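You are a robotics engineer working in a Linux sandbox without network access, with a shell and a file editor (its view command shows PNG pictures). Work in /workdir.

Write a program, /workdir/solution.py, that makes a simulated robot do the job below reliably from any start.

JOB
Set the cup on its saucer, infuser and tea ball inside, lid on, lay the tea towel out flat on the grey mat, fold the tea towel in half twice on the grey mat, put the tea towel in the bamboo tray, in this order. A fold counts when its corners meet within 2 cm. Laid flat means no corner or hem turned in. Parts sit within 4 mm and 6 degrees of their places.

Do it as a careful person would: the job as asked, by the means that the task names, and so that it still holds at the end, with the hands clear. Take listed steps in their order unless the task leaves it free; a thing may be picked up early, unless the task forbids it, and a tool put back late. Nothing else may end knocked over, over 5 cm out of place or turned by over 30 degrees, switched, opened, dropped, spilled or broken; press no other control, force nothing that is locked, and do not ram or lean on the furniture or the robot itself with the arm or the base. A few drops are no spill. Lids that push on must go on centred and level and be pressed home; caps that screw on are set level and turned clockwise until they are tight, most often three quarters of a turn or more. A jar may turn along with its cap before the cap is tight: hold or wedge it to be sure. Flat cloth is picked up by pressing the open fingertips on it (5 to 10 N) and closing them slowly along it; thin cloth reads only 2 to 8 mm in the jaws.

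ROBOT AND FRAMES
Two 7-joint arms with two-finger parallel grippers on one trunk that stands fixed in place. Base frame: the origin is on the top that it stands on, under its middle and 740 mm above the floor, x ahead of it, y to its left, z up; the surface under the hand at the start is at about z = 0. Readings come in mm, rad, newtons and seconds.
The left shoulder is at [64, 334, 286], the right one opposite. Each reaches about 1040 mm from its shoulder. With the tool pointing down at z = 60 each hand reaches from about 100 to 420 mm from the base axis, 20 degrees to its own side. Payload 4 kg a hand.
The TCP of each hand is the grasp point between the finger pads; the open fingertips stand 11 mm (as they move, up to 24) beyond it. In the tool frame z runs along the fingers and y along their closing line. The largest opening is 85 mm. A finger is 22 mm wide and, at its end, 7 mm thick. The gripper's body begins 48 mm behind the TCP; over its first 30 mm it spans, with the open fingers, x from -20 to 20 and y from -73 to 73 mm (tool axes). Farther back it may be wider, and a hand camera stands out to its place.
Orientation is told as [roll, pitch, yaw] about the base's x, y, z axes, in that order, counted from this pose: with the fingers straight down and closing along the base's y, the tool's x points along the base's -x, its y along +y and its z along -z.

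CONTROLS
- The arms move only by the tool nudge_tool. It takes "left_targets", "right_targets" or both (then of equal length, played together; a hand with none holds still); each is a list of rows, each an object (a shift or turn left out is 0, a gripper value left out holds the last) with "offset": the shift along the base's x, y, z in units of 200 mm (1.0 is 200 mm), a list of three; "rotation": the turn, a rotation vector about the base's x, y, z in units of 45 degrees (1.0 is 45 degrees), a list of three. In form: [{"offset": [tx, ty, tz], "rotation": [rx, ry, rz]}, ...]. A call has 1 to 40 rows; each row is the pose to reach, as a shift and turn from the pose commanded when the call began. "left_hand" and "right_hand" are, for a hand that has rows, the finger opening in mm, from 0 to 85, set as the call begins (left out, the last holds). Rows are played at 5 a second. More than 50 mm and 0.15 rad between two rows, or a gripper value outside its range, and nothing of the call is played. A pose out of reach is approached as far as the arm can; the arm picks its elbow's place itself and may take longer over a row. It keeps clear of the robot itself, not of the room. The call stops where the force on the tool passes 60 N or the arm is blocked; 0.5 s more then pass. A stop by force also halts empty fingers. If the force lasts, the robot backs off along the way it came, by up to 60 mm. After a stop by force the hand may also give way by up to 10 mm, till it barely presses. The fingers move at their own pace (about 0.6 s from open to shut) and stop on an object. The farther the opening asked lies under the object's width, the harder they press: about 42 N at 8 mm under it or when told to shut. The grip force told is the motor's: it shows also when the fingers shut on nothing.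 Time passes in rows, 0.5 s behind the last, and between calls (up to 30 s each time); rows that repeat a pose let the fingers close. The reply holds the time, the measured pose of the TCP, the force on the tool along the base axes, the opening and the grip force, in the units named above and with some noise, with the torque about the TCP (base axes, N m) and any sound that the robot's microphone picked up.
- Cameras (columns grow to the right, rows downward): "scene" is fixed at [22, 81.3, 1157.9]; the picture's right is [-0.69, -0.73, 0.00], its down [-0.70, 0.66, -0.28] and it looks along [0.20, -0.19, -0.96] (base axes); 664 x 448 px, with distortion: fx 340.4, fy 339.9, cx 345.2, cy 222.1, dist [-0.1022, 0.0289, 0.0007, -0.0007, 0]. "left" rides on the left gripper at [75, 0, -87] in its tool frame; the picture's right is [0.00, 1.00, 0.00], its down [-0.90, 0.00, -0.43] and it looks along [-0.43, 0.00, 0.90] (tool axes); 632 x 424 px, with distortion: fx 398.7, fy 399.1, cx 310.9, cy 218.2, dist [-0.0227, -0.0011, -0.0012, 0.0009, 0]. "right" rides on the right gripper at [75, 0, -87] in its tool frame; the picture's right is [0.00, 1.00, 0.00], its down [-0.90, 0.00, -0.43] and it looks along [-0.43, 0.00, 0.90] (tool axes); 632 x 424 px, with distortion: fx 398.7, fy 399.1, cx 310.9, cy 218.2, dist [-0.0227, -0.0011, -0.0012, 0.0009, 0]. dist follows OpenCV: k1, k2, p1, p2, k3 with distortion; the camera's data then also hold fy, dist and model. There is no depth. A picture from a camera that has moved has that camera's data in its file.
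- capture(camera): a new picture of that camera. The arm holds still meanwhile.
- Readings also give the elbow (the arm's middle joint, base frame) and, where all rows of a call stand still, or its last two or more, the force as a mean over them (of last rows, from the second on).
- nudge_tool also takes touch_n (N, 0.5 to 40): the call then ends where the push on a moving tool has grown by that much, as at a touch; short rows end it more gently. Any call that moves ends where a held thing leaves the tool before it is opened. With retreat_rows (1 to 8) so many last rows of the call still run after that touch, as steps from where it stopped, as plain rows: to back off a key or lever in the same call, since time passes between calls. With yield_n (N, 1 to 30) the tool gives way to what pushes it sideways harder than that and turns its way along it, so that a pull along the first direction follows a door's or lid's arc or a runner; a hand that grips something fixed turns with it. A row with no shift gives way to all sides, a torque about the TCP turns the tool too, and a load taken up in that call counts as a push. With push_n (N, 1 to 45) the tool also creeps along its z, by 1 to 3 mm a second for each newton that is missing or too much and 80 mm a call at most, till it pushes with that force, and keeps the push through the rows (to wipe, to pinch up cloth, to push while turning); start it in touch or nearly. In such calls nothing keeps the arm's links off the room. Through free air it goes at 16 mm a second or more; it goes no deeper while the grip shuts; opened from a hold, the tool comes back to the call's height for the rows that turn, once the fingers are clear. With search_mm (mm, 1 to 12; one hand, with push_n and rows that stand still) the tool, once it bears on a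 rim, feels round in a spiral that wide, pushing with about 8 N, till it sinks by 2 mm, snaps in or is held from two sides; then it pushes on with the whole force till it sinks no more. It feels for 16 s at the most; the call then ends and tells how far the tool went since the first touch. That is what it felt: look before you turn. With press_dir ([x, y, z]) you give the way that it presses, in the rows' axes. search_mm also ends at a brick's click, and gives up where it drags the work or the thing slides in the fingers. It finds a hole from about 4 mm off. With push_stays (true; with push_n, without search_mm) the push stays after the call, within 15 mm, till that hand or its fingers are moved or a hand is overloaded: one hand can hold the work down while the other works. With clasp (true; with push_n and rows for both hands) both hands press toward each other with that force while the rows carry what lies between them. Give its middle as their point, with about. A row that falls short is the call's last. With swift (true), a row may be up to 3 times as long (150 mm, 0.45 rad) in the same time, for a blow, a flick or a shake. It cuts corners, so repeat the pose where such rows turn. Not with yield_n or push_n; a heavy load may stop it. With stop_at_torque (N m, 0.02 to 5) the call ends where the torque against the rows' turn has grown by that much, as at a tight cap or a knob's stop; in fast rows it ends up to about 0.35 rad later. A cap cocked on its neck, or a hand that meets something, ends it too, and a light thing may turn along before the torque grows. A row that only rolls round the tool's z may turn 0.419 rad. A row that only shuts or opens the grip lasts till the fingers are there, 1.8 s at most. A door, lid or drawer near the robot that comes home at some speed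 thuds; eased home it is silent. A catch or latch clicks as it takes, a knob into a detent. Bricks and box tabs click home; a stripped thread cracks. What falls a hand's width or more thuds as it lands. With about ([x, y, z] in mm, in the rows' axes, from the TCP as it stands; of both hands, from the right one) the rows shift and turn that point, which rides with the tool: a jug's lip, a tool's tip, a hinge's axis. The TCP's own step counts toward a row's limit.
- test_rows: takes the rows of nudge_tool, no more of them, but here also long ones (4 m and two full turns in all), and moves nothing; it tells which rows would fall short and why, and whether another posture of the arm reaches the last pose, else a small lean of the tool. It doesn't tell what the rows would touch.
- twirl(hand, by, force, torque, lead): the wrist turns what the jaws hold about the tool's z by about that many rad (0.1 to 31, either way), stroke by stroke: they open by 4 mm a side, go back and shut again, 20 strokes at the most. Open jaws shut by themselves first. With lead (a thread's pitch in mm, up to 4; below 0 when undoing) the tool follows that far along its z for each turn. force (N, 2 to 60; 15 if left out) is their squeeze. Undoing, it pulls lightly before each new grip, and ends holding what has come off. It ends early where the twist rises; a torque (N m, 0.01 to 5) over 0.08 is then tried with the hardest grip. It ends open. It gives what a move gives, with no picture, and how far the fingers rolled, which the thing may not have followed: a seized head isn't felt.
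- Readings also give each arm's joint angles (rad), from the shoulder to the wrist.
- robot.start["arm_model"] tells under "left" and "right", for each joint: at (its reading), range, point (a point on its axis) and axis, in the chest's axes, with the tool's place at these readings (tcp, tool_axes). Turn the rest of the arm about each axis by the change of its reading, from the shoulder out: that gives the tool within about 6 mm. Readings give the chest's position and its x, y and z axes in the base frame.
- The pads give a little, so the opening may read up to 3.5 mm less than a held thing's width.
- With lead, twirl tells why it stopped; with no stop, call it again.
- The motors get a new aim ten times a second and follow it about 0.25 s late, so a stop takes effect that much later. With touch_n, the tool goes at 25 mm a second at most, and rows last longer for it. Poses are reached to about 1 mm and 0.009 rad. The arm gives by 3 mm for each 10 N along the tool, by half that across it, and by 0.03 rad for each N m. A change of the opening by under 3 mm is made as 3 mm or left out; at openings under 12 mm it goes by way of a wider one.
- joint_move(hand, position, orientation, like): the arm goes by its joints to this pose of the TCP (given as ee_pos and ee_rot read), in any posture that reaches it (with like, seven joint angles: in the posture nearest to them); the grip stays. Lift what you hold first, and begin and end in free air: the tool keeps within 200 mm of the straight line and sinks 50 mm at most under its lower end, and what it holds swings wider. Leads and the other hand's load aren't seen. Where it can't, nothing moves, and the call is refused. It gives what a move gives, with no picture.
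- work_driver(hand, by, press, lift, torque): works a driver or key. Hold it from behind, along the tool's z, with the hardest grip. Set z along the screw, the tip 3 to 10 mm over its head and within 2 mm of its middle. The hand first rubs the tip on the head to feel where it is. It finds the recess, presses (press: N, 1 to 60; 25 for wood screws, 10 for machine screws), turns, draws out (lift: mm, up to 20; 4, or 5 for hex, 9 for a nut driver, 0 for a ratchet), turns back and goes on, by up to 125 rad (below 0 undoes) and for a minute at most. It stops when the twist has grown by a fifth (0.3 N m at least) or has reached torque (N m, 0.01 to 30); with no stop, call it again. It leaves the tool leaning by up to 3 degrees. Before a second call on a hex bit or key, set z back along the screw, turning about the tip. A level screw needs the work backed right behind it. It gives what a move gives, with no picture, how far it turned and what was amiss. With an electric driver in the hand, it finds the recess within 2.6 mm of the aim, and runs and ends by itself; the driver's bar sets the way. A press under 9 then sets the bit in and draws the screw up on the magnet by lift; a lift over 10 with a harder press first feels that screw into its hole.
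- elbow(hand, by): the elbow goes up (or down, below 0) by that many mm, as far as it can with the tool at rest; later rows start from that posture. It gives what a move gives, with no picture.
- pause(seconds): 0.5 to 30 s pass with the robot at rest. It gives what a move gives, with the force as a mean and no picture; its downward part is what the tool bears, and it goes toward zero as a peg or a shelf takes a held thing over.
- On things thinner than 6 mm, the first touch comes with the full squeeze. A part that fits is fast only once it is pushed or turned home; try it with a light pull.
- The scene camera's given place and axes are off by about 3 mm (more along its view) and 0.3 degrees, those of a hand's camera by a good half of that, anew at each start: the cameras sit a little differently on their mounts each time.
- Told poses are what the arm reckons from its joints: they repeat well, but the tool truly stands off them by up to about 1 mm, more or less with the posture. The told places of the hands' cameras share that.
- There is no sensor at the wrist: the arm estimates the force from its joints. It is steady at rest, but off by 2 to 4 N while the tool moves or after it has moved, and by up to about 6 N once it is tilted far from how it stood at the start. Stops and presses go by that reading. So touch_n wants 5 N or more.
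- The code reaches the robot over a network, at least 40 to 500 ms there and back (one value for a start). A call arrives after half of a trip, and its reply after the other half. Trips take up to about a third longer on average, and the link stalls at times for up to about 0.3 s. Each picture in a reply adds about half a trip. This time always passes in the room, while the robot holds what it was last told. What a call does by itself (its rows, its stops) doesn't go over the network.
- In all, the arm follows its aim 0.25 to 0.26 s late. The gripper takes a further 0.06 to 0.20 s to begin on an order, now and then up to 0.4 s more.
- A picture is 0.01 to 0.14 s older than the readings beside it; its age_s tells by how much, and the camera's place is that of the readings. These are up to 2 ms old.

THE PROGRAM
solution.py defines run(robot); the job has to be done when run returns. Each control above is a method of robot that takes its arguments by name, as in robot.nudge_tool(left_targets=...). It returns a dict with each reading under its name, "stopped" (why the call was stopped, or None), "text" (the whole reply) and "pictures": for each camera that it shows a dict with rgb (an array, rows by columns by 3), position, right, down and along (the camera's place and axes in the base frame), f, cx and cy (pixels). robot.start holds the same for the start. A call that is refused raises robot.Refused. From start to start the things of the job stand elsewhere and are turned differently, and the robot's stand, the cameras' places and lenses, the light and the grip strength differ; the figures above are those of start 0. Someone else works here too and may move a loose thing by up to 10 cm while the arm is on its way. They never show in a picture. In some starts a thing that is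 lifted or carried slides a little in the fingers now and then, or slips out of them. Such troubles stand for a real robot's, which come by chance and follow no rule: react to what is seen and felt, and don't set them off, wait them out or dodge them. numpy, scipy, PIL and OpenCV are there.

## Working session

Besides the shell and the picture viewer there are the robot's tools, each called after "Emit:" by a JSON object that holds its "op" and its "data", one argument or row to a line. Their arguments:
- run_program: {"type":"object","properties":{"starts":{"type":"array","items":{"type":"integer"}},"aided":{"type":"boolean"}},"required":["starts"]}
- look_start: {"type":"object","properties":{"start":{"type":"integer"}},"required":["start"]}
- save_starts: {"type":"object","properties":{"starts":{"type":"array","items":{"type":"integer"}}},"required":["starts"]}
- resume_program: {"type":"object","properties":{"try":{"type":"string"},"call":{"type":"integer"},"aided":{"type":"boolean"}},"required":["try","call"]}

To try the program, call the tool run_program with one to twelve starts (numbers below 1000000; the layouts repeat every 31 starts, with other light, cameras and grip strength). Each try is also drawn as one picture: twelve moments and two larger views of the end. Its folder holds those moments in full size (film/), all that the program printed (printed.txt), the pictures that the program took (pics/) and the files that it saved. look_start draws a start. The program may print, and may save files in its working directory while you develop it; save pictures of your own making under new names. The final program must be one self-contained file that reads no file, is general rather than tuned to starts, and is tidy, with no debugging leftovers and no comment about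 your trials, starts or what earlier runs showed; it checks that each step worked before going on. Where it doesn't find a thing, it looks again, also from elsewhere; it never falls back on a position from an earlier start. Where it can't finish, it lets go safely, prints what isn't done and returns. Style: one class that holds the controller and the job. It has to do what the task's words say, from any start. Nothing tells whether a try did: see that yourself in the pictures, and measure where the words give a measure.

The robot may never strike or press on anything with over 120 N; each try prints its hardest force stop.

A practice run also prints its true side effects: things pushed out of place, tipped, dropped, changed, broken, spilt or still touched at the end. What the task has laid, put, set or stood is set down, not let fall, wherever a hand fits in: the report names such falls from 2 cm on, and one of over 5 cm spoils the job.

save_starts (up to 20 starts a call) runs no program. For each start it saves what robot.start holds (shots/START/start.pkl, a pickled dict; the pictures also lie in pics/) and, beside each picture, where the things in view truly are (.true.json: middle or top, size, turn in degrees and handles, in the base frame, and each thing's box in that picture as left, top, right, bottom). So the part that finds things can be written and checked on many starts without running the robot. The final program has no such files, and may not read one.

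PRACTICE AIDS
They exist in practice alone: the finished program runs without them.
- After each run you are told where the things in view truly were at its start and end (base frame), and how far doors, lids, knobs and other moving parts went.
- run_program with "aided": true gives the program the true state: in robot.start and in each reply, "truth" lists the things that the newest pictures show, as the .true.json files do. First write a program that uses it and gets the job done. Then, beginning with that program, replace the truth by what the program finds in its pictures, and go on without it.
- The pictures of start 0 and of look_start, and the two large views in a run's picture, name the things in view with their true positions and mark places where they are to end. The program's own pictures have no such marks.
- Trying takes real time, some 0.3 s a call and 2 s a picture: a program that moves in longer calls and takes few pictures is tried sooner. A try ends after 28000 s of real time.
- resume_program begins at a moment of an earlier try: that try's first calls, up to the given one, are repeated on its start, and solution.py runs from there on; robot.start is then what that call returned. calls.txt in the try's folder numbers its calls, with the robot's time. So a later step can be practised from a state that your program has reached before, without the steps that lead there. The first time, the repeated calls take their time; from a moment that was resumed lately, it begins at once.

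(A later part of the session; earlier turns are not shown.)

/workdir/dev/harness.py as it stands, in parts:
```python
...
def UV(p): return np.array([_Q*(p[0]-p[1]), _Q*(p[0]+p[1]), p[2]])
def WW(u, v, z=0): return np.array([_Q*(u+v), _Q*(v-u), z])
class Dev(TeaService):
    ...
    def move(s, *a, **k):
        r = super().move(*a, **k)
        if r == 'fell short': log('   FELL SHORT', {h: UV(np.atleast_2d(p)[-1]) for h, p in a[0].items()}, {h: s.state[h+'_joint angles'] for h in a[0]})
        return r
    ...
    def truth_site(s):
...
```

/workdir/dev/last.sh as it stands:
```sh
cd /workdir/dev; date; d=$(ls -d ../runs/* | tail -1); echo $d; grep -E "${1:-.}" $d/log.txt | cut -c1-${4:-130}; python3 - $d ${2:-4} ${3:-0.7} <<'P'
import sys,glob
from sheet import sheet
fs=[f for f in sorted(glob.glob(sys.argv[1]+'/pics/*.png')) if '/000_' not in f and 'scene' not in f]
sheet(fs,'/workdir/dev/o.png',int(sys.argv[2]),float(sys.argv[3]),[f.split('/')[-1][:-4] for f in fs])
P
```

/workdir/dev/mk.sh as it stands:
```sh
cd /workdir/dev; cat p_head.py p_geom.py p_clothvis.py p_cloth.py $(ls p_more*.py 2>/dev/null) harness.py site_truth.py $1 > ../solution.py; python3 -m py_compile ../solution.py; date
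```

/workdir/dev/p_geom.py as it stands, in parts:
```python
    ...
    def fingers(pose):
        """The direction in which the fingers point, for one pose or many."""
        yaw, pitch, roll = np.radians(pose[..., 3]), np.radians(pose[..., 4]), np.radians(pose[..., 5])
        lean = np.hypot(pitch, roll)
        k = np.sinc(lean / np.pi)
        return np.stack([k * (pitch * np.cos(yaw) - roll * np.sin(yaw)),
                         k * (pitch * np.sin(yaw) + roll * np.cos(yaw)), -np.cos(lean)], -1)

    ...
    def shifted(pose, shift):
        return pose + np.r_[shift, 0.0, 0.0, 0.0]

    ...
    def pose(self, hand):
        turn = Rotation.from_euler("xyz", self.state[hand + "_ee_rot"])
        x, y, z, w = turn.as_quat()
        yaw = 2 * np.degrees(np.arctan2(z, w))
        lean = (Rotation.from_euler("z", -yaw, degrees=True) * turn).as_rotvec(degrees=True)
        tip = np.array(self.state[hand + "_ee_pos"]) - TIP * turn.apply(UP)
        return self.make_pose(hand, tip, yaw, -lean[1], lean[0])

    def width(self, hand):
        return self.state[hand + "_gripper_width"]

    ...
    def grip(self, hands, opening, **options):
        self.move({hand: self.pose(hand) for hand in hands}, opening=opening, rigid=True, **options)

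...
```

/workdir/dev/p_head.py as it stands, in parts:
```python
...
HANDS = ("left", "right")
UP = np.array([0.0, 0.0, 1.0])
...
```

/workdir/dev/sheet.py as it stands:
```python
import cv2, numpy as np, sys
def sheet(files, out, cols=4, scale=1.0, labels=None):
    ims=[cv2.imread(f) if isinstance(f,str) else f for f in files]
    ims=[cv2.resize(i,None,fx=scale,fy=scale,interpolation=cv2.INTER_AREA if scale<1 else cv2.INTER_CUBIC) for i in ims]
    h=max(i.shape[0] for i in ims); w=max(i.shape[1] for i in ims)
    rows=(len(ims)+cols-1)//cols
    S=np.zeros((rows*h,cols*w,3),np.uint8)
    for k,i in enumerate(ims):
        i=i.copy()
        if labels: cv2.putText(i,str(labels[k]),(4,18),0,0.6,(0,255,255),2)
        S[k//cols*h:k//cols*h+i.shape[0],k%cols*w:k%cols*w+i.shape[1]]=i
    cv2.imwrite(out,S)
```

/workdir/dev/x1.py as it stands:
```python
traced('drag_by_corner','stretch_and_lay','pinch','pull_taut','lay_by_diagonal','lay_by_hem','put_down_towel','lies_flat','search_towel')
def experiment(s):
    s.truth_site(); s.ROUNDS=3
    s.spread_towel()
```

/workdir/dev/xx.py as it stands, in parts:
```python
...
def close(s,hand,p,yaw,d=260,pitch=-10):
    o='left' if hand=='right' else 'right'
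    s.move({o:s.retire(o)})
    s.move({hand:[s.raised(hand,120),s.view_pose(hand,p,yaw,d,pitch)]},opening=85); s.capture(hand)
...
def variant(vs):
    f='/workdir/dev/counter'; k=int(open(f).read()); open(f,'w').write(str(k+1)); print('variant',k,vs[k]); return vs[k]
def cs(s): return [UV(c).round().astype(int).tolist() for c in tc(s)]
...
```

```bash
cd /workdir/dev; echo 0 > counter
cat > x3.py <<'E'
def experiment(s):
    s.truth_site(); U,V=s.across,s.along
    lift,z,W,lean,bite=variant([(80,26,50,30,26),(85,30,50,0,12)])
    R=s.pose('right'); L=s.pose('left'); T=UV(s.tray['centre']); rim=T[1]-120
    s.move({'right':s.shifted(R,lift*UP)},step=20)
    L[:3]=WW(UV(R)[0]-108,103,z); L[4]=-12
    s.move({'left':[s.shifted(L,55*UP),L]},opening=W); s.grip(['left'],0,hold=1); print(s.width('left'),cs(s))
    s.holding=set(HANDS)
    def at(uc,v,z,k=0,ln=0,pl=-24):
        o={}
        for h,q,u,b,p in (('left',L,uc-60,bite,pl),('right',R,uc+60,0,8)):
            o[h]=np.r_[WW(u,v-k*b,z-(1-k)*b),q[3],p,ln]
        return o
    def path(*st): return {h:[x[h] for x in st] for h in HANDS}
    uc=T[0]-90; e=rim-42
    print(s.move(path(at(418,103,184),at(480,0,184,0,10),at(uc,e-200,182,0,20)),step=30))
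    print(s.move(path(at(uc,e-225,180,0,20)),step=8,hold=6),s.width('left'),s.width('right'),cs(s))
    print(s.move(path(at(uc,e-150,153,0,20)),step=10),cs(s))
    print(s.move(path(at(uc,e-12,22,1,lean),at(uc,e,11,1,lean)),step=20),cs(s))
    s.grip(HANDS,20)
    s.holding=set(); s.move({h:s.shifted(s.pose(h),-70*s.fingers(s.pose(h))) for h in HANDS})
    close(s,'right',WW(uc,e-70),135,300); print(cs(s),s.things['tea towel']['top_z'])
E
cat xlib.py x3.py > xx.py; bash mk.sh xx.py
```

```text
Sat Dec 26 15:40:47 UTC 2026
```

Emit:
{"op": "resume_program", "data": {
  "try": "019_start1",
  "call": 77,
  "aided": true
}}

```text
start 1: the program ran to its end; ended at 229 s after 17 calls; force stops 0; side effects: none; picture: runs/050_start1/film.png
truly, at the start (base frame, mm): wooden saucer middle [117.0, -133.0, 8.0], turned -60.0 degrees; tall tea cup middle [160.0, 39.0, 39.0], turned 42.0 degrees; tea infuser middle [99.0, 108.0, 29.0], turned 42.0 degrees; tea ball middle [170.0, 171.0, 16.0], turned 42.0 degrees; tea cup lid middle [231.0, 103.0, 19.0], turned 42.0 degrees; tea towel middle [531.0, -667.0, 18.0], its own corners [[549.0, -780.0, 1.0], [497.0, -696.0, 3.0], [507.0, -511.0, 1.0], [498.0, -713.0, 6.0]], 20% lying open; grey mat top [300.0, -223.0, 0.0], turned 135.0 degrees; towel basket top [629.0, -344.0, 4.0], turned 134.0 degrees; bamboo tray middle [629.0, -344.0, 14.0], turned 134.0 degrees
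truly, at the end (base frame, mm): wooden saucer middle [117.0, -133.0, 8.0], turned -60.0 degrees; tall tea cup middle [160.0, 39.0, 39.0], turned 42.0 degrees; tea infuser middle [99.0, 108.0, 29.0], turned 42.0 degrees; tea ball middle [170.0, 171.0, 16.0], turned 42.0 degrees; tea cup lid middle [231.0, 103.0, 19.0], turned 42.0 degrees; tea towel middle [391.0, -442.0, 6.0], its own corners [[277.0, -450.0, 15.0], [285.0, -459.0, 4.0], [290.0, -455.0, 1.0], [333.0, -437.0, 1.0]], 25% lying open; grey mat top [300.0, -223.0, 0.0], turned 135.0 degrees; towel basket top [629.0, -344.0, 4.0], turned 134.0 degrees; bamboo tray middle [629.0, -344.0, 14.0], turned 134.0 degrees; black tray middle [164.0, 103.0, 7.0], turned 132.0 degrees
variant 0 (80, 26, 50, 30, 26)
4.5 [[360, -30, 15], [363, -28, 7], [365, 229, 1], [361, 230, 5]]
None
None 4.5 3.2 [[512, -204, 30], [535, -175, 19], [532, -160, 19], [530, -141, 30]]
None [[517, -141, 2], [532, -134, 1], [530, -124, 1], [542, -82, 1]]
None [[514, -121, 15], [525, -121, 4], [527, -115, 1], [546, -72, 1]]
[[514, -122, 15], [526, -123, 4], [527, -117, 1], [544, -74, 1]] 30.0
```

```bash
bash /workdir/dev/last.sh 'L\[|FELL' 3 0.8 200
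```

```text
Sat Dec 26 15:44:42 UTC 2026
../runs/050_start1
#2 t=200.0  L[368.4 103.3  25.5] tw196 [-12.   0.] w49.9 F[-1 -1  0]
#3 t=202.4  L[368.3 103.1  25.5] tw196 [-12.   0.] w4.5 F[-1 -1  0]
#5 t=207.0  L[ 540.3 -159.   158.5] tw209 [-24.  20.] w4.5 F[ 3 -7  0] R[ 655.5 -160.5  182.9] tw174 [ 8. 20.] w3.2 F[-3  4 -1] E[ 460. -145.  661.]
#6 t=209.8  L[ 539.6 -184.8  155.1] tw211 [-24.  20.] w4.5 F[ 7 -9 -1] R[ 656.2 -185.3  179.2] tw178 [ 8. 20.] w3.2 F[-4  6  0] E[ 459. -158.  663.]
#8 t=212.9  L[ 539.1 -110.9  128.1] tw207 [-24.  20.] w4.5 F[ 7 -8  1] R[ 657.  -110.7  152.7] tw167 [ 8. 20.] w3.2 F[-8  7  0] E[ 481. -122.  647.]
#10 t=216.6  L[540.2  15.2  11.3] tw199 [-24.  30.] w4.5 F[ 7 -8  0] R[657.6  38.8  12.4] tw148 [ 8. 30.] w3.5 F[-9  4  3] E[552.  34. 511.]
#12 t=219.3  L[541.6  15.4  12.6] tw199 [-24.  30.] w20.3 F[ 0 -2 -1] R[656.1  38.7  13.3] tw147 [ 8. 30.] w20.3 F[-1 -2  0] E[550.  34. 512.]
#13 t=221.2  L[507.2  45.4  61.6] tw197 [-23.  30.] w20.3 F[ 0 -2 -1] R[673.5  73.8  70.8] tw145 [ 7. 30.] w20.3 F[-1  0 -1] E[539.  40. 520.]
#14 t=224.8  L[148.2 327.2 299.5] tw180 [-0.  0.] w20.3 F[0 0 1]
```

View /workdir/dev/o.png

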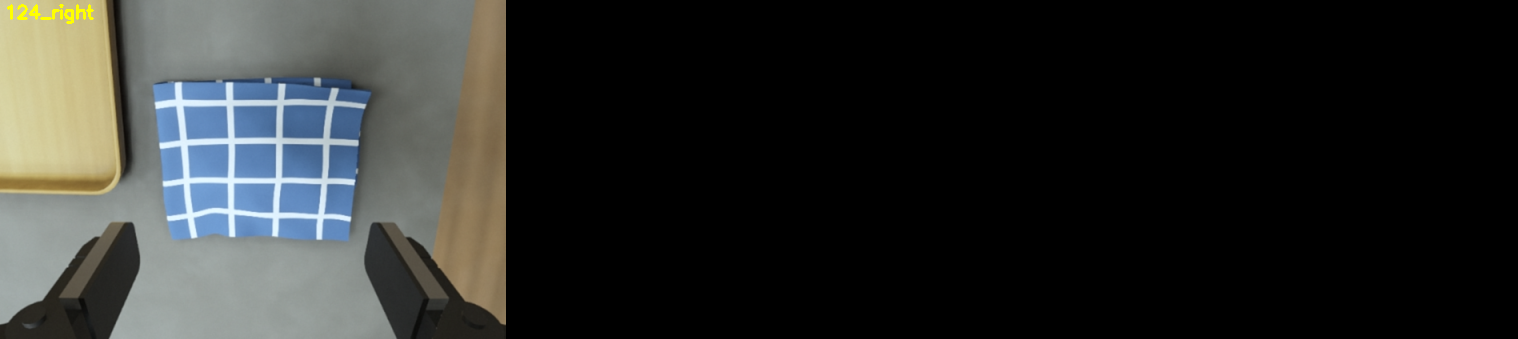

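```bash
cd /workdir/dev; ls -la; wc -l p_*.py harness.py xlib.py x3.py x1.py; cat mk.sh
```

```text
total 11448
drwxr-xr-x 2 agent agent    4096 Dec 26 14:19 .
drwxr-xr-x 8 agent agent    4096 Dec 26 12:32 ..
-rw-r--r-- 1 agent agent     434 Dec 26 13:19 brief.sh
-rw-r--r-- 1 agent agent    1347 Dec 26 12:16 cam.py
-rw-r--r-- 1 agent agent       1 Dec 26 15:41 counter
-rw-r--r-- 1 agent agent    1145 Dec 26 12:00 e1.py
-rw-r--r-- 1 agent agent     899 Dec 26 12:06 e2.py
-rw-r--r-- 1 agent agent     685 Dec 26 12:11 e3.py
-rw-r--r-- 1 agent agent    1199 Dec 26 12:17 e4.py
-rw-r--r-- 1 agent agent     924 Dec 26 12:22 e5.py
-rw-r--r-- 1 agent agent    1675 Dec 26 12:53 fake.py
-rw-r--r-- 1 agent agent    1140 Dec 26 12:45 fk.py
-rw-r--r-- 1 agent agent    4660 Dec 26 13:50 harness.py
-rw-r--r-- 1 agent agent     398 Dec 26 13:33 last.sh
-rw-r--r-- 1 agent agent    2150 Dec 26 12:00 lib0.py
-rw-r--r-- 1 agent agent    6402 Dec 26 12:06 lib1.py
-rw-r--r-- 1 agent agent    8253 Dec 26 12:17 lib2.py
-rw-r--r-- 1 agent agent     184 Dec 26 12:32 mk.sh
-rw-r--r-- 1 agent agent  199280 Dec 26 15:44 o.png
-rw-r--r-- 1 agent agent   15231 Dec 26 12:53 p_cloth.py
-rw-r--r-- 1 agent agent    4233 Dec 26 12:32 p_clothvis.py
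-rw-r--r-- 1 agent agent   13345 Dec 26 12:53 p_geom.py
-rw-r--r-- 1 agent agent    1532 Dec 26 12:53 p_head.py
-rw-r--r-- 1 agent agent     688 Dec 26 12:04 pics.py
-rw-r--r-- 1 agent agent 4378773 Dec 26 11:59 s0.png
-rw-r--r-- 1 agent agent 4381562 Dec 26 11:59 s12.png
-rw-r--r-- 1 agent agent 2521672 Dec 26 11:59 s24.png
-rw-r--r-- 1 agent agent     637 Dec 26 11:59 sheet.py
-rw-r--r-- 1 agent agent    1310 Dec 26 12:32 site_truth.py
-rw-r--r-- 1 agent agent    1006 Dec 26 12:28 t_corner.py
-rw-r--r-- 1 agent agent   51071 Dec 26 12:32 truths.pkl
-rw-r--r-- 1 agent agent    2793 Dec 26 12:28 vis.py
-rw-r--r-- 1 agent agent     571 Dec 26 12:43 vs.py
-rw-r--r-- 1 agent agent     209 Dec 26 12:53 x1.py
-rw-r--r-- 1 agent agent    1919 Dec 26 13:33 x2.py
-rw-r--r-- 1 agent agent    1253 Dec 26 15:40 x3.py
-rw-r--r-- 1 agent agent    2485 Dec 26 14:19 xlib.py
-rw-r--r-- 1 agent agent    3738 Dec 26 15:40 xx.py
  289 p_cloth.py
   67 p_clothvis.py
  272 p_geom.py
   47 p_head.py
   73 harness.py
   45 xlib.py
   22 x3.py
    4 x1.py
  819 total
cd /workdir/dev; cat p_head.py p_geom.py p_clothvis.py p_cloth.py $(ls p_more*.py 2>/dev/null) harness.py site_truth.py $1 > ../solution.py; python3 -m py_compile ../solution.py; date
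```

```bash
cd /workdir/dev; cat p_head.py p_geom.py
```

```text
"""Assemble a tea cup on its saucer, then spread, fold and put away a tea towel.

Lengths are in mm and angles in degrees, in the robot's base frame. A hand's pose
is the vector [x, y, z, yaw, pitch, roll] of its shut fingertips: pitch leans the
fingers toward the azimuth yaw (away from the hand camera) and roll leans them
along their closing line.
"""
import cv2
import numpy as np
from scipy.spatial.transform import Rotation

HANDS = ("left", "right")
UP = np.array([0.0, 0.0, 1.0])

# The robot.
TOOL_DOWN = np.diag([-1.0, 1.0, -1.0])
TIP = 24.0                      # shut fingertips beyond the TCP
WRIST = 334.0                   # wrist joint behind the fingertips
UPPER_ARM, FOREARM = 421.0, 314.0
CAMERA_PLACE = np.array([75.0, 0.0, -87.0 - TIP])
CAMERA_AXIS = np.array([-0.43, 0.0, 0.903])
OPEN = 85.0

# The towel: its sides, and where along a side the first white stripe runs.
LONG, SHORT = 360.0, 300.0
STRIPE = 0.08
SURE = 0.6                      # least stripe score of a corner
PINCH = 38.0                    # opening for a pinch


class Trouble(Exception):
    """A step did not work out."""


class TeaService:
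    """The controller and the job."""

    def __init__(self, robot):
        self.robot = robot
        self.state = robot.start
        self.shoulder = {"left": np.array([60.0, 330.0, 286.0]), "right": np.array([60.0, -330.0, 286.0])}
        self.holding = set()
        self.random = np.random.default_rng(0)

    @staticmethod
    def note(trouble):
        print(f"Trying again: {trouble}.")

    # ------------------------------------------------------------------ geometry

    @staticmethod
    def azimuth(d):
        return np.degrees(np.arctan2(d[1], d[0]))

    @staticmethod
    def heading(angle):
        return np.array([np.cos(np.radians(angle)), np.sin(np.radians(angle)), 0.0])

    @staticmethod
    def unit(d):
        return d / max(np.linalg.norm(d), 1e-9)

    @staticmethod
    def cross(a, b):
        return a[..., 0] * b[..., 1] - a[..., 1] * b[..., 0]

    @staticmethod
    def gap(a, b):
        """Distance seen from above."""
        return np.hypot(a[..., 0] - b[..., 0], a[..., 1] - b[..., 1])

    @staticmethod
    def axes(pose):
        """The tool's axes, as columns."""
        turn = Rotation.from_euler("z", pose[3], degrees=True)
        lean = Rotation.from_rotvec([pose[5], -pose[4], 0.0], degrees=True)
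        return (turn * lean).as_matrix() @ TOOL_DOWN

    @staticmethod
    def fingers(pose):
        """The direction in which the fingers point, for one pose or many."""
        yaw, pitch, roll = np.radians(pose[..., 3]), np.radians(pose[..., 4]), np.radians(pose[..., 5])
        lean = np.hypot(pitch, roll)
        k = np.sinc(lean / np.pi)
        return np.stack([k * (pitch * np.cos(yaw) - roll * np.sin(yaw)),
                         k * (pitch * np.sin(yaw) + roll * np.cos(yaw)), -np.cos(lean)], -1)

    def bearing(self, hand, point):
        return self.azimuth(point[:3] - self.shoulder[hand])

    def twist(self, hand, pose):
        """Yaw counted from the arm's own direction; the wrist has its stops at 0 and 360."""
        return pose[3] - self.bearing(hand, pose)

    def make_pose(self, hand, point, yaw, pitch=0.0, roll=0.0):
        bearing = self.bearing(hand, point)
        return np.array([*point[:3], bearing + (yaw - bearing) % 360, pitch, roll])

    def in_reach(self, hand, pose):
        """Whether elbow and wrist stay inside their ranges, for one pose or many."""
        along = self.fingers(pose)
        wrist = pose[..., :3] - WRIST * along - self.shoulder[hand]
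        span, out = np.linalg.norm(wrist, axis=-1), np.hypot(wrist[..., 0], wrist[..., 1])
        bend = np.arccos(np.clip((FOREARM ** 2 + span ** 2 - UPPER_ARM ** 2) / (2 * FOREARM * span), -1, 1))
        slope = np.arctan2(wrist[..., 2], out) - bend
        outward = (wrist[..., :2] * along[..., :2]).sum(-1) / out
        straightness = outward * np.cos(slope) + along[..., 2] * np.sin(slope)
        return (span > 266) & (span < 710) & (straightness > np.cos(np.radians(108)))

    def eased(self, hand, pose):
        """The pose, turned and leaned as little as it takes to bring it into reach."""
        pose = pose.copy()
        pose[3] = self.bearing(hand, pose) + np.clip(self.twist(hand, pose), 22, 338)
        outward = self.heading(-self.twist(hand, pose))[:2]
        leans = np.arange(0, 80, 0.5)
        tries = np.tile(pose, (2 * len(leans), 1))
        tries[:, 4:] += np.stack([leans, -leans], 1).reshape(-1, 1) * outward
        return tries[np.argmax(self.in_reach(hand, tries))]

    @staticmethod
    def shifted(pose, shift):
        return pose + np.r_[shift, 0.0, 0.0, 0.0]

    # -------------------------------------------------------------------- motion

    def command(self, name, **arguments):
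        reply = getattr(self.robot, name)(**arguments)
        if "left_ee_pos" in reply:
            self.state = reply
        return reply

    def pose(self, hand):
        turn = Rotation.from_euler("xyz", self.state[hand + "_ee_rot"])
        x, y, z, w = turn.as_quat()
        yaw = 2 * np.degrees(np.arctan2(z, w))
        lean = (Rotation.from_euler("z", -yaw, degrees=True) * turn).as_rotvec(degrees=True)
        tip = np.array(self.state[hand + "_ee_pos"]) - TIP * turn.apply(UP)
        return self.make_pose(hand, tip, yaw, -lean[1], lean[0])

    def width(self, hand):
        return self.state[hand + "_gripper_width"]

    def rows_through(self, paths, step, rigid):
        """Poses, one for each row and hand, that lead through the given waypoints in step."""
        rows = {hand: [self.pose(hand)] for hand in paths}
        for leg in range(max(len(path) for path in paths.values())):
            ends = {hand: path[min(leg, len(path) - 1)] for hand, path in paths.items()}
            if not rigid:
                ends = {hand: self.eased(hand, end) for hand, end in ends.items()}
            count = 1
            while True:
                pieces, worst = {}, 0.0
                for hand, end in ends.items():
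                    piece = list(np.linspace(rows[hand][-1], end, count + 1))
                    if not rigid:
                        piece[1:-1] = [self.eased(hand, pose) for pose in piece[1:-1]]
                    change = np.diff(piece, axis=0)
                    tcp = np.array(piece)[:, :3] - TIP * self.fingers(np.array(piece))
                    turn = np.hypot(np.abs(change[:, 3]), np.linalg.norm(change[:, 4:], axis=1))
                    worst = max(worst, np.linalg.norm(np.diff(tcp, axis=0), axis=1).max() / step, turn.max() / 7.8)
                    pieces[hand] = piece[1:]
                if worst <= 1:
                    break
                if count > 150:
                    raise Trouble("no smooth way for the arm")
                count = max(count + 1, int(count * min(worst, 8)))
            for hand, piece in pieces.items():
                rows[hand] += piece
        return rows

    def move(self, paths, step=47.0, opening=None, hold=0, rigid=False, **options):
        """Lead each hand through its waypoints. Returns why the move was stopped, if it was.

        Unless rigid is set, a hand may lean a little to keep within reach.
        """
        paths = {hand: list(np.atleast_2d(path)) for hand, path in paths.items()}
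        rows = {hand: poses + poses[-1:] * hold for hand, poses in self.rows_through(paths, step, rigid).items()}
        for first in range(0, max(len(poses) for poses in rows.values()) - 1, 40):
            arguments, goals = dict(options), {}
            for hand, poses in rows.items():
                frames = [self.axes(pose) for pose in poses[first:first + 41]]
                tcps = [pose[:3] - TIP * frame[:, 2] for pose, frame in zip(poses[first:], frames)]
                arguments[hand + "_targets"] = [
                    {"offset": ((tcp - tcps[0]) / 200).tolist(),
                     "rotation": (Rotation.from_matrix(frame @ frames[0].T).as_rotvec(degrees=True) / 45).tolist()}
                    for tcp, frame in zip(tcps[1:], frames[1:])]
                goals[hand] = poses[first + len(frames) - 1]
                if opening is not None:
                    arguments[hand + "_hand"] = float(opening)
            stopped = self.command("nudge_tool", **arguments)["stopped"]
            if stopped:
                return stopped
            if "push_n" not in options and any(
                    np.linalg.norm(self.pose(hand)[:3] - goal[:3]) > 12 for hand, goal in goals.items()):
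                return "fell short"
        return None

    def go(self, paths, **options):
        """A move that has to arrive."""
        stopped = self.move(paths, **options)
        if stopped:
            raise Trouble(stopped)

    def grip(self, hands, opening, **options):
        self.move({hand: self.pose(hand) for hand in hands}, opening=opening, rigid=True, **options)

    def raised(self, hand, height):
        """The hand's present pose, but at least that high."""
        pose = self.pose(hand)
        pose[2] = max(pose[2], height)
        return pose

    def straighten(self, hand):
        """Bring a wandering elbow back above the line from shoulder to wrist."""
        joints = self.state[hand + "_joint angles"]
        if joints[1] > 0 and abs(joints[2]) < 0.45:
            return
        pose, mirror = self.pose(hand), 1 if hand == "right" else -1
        like = [mirror * np.radians(self.bearing(hand, pose)), 0.45, 0.0, 1.35, 0.0, 1.35,
                mirror * np.radians(self.twist(hand, pose) - 180)]
        try:
            self.command("joint_move", hand=hand, position=self.state[hand + "_ee_pos"],
                         orientation=self.state[hand + "_ee_rot"], like=like)
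        except self.robot.Refused:
            self.command("elbow", hand=hand, by=200)

    # ------------------------------------------------------------- keeping clear

    def hand_shape(self, pose, opening):
        """Centres and radii of balls that cover the fingers, the camera and the wrist."""
        half = opening / 2
        paired = ((0, half + 3, -12, 12), (0, half + 8, -34, 14), (0, half / 2 + 34, -64, 21),
                  (0, 42, -98, 30), (78, 30, -115, 28))
        balls = np.array([[x, side * y, z, radius] for x, y, z, radius in paired for side in (1, -1)]
                         + [[0, 0, -back, 48] for back in (160, 220, 280, WRIST)])
        return pose[:3] + balls[:, :3] @ self.axes(pose).T, balls[:, 3]

    def outside(self, thing, points):
        """How far points lie outside a thing's footprint, a rectangle with rounded corners."""
        offset = points - thing["centre"]
        local = np.stack([offset @ self.heading(thing["yaw"] + turn) for turn in (0, 90)], -1)
        excess = np.abs(local) - thing["half"] + thing["rounding"]
        return np.linalg.norm(np.maximum(excess, 0), axis=-1) + np.minimum(excess.max(-1), 0) - thing["rounding"]

    def clearance(self, pose, opening, things):
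        """The least distance between a hand and any of the things."""
        centres, radii = self.hand_shape(pose, opening)
        return min((np.hypot(np.maximum(self.outside(thing, centres), 0),
                             np.maximum(centres[:, 2] - thing["top"], 0)) - radii).min() for thing in things)

    def between_hands(self, poses, opening):
        (first, radii), (second, others) = (self.hand_shape(pose, opening) for pose in poses)
        return (np.linalg.norm(first[:, None] - second, axis=-1) - radii[:, None] - others).min()

    @staticmethod
    def post(centre, radius, top):
        return {"centre": np.r_[centre[:2], 0.0], "yaw": 0.0, "half": radius, "rounding": radius, "top": top}

    # ------------------------------------------------------------------- cameras

    def capture(self, camera):
        return self.command("capture", camera=camera)["pictures"][camera]

    @staticmethod
    def project(picture, points):
        """Pixel places of points of the base frame."""
        ray = points - picture["position"]
        depth = np.maximum(ray @ picture["along"], 1e-3)
        x = np.clip(ray @ picture["right"] / depth, -1.5, 1.5)
        y = np.clip(ray @ picture["down"] / depth, -1.5, 1.5)
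        k1, k2, p1, p2, k3 = picture.get("dist", np.zeros(5))
        r2 = x * x + y * y
        radial = 1 + r2 * (k1 + r2 * (k2 + r2 * k3))
        column = picture["f"] * (x * radial + 2 * p1 * x * y + p2 * (r2 + 2 * x * x)) + picture["cx"]
        row = picture.get("fy", picture["f"]) * (y * radial + p1 * (r2 + 2 * y * y) + 2 * p2 * x * y) + picture["cy"]
        return np.stack([column, row], -1)

    @staticmethod
    def sample(image, places):
        places = places.astype(np.float32)
        return cv2.remap(image, places[..., 0], places[..., 1], cv2.INTER_LINEAR)

    def top_view(self, picture, centre, half, scale=1.0):
        """The level plane through centre, as seen from above, and which part of it the picture shows.

        Returns the image, the mask and the place of the image's first pixel; columns run along x
        and rows along y, scale mm each.
        """
        origin = np.asarray(centre, float) - [half, half, 0]
        count = int(2 * half / scale)
        x, y = np.meshgrid(*[np.arange(0, count + 4, 4) * scale] * 2)
        coarse = self.project(picture, origin + np.stack([x, y, 0 * x], -1)).astype(np.float32)
        pixels = self.sample(coarse, np.stack(np.meshgrid(*[np.arange(count) / 4] * 2), -1))
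        seen = np.zeros(picture["rgb"].shape[:2], np.uint8)
        seen[2:-2, 2:-2] = 1
        for outline in picture.get("fingers", []):
            cv2.fillConvexPoly(seen, outline, 0)
        return self.sample(picture["rgb"], pixels), self.sample(seen, pixels) > 0, origin

    def hand_picture(self, hand):
        """A picture of the hand's camera, with the outlines of the fingers in it."""
        picture = dict(self.capture(hand))
        pose, inner = self.pose(hand), self.width(hand) / 2 - 1
        tips = -13 * (self.width(hand) / OPEN) ** 3 + 2
        solid = np.array([[x, y, z] for x in (-13, 13)
                          for y, z in ((inner, tips), (inner + 11, tips), (inner, -65), (inner + 55, -65))])
        picture["fingers"] = [
            cv2.convexHull(self.project(picture, pose[:3] + (solid * [1, side, 1]) @ self.axes(pose).T).astype(np.int32))
            for side in (1, -1)]
        return picture

    def view_pose(self, hand, point, yaw, distance, pitch=-20.0):
        """A pose from which the point shows in the middle of the picture's unhidden part."""
        pose = self.make_pose(hand, point, yaw, pitch)
        sight = self.unit(CAMERA_AXIS + [0.06, 0.0, 0.03])
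        for _ in range(8):
            pose[:3] = point - self.axes(pose) @ (CAMERA_PLACE + distance * sight)
            pose = self.eased(hand, pose)
        return pose
```

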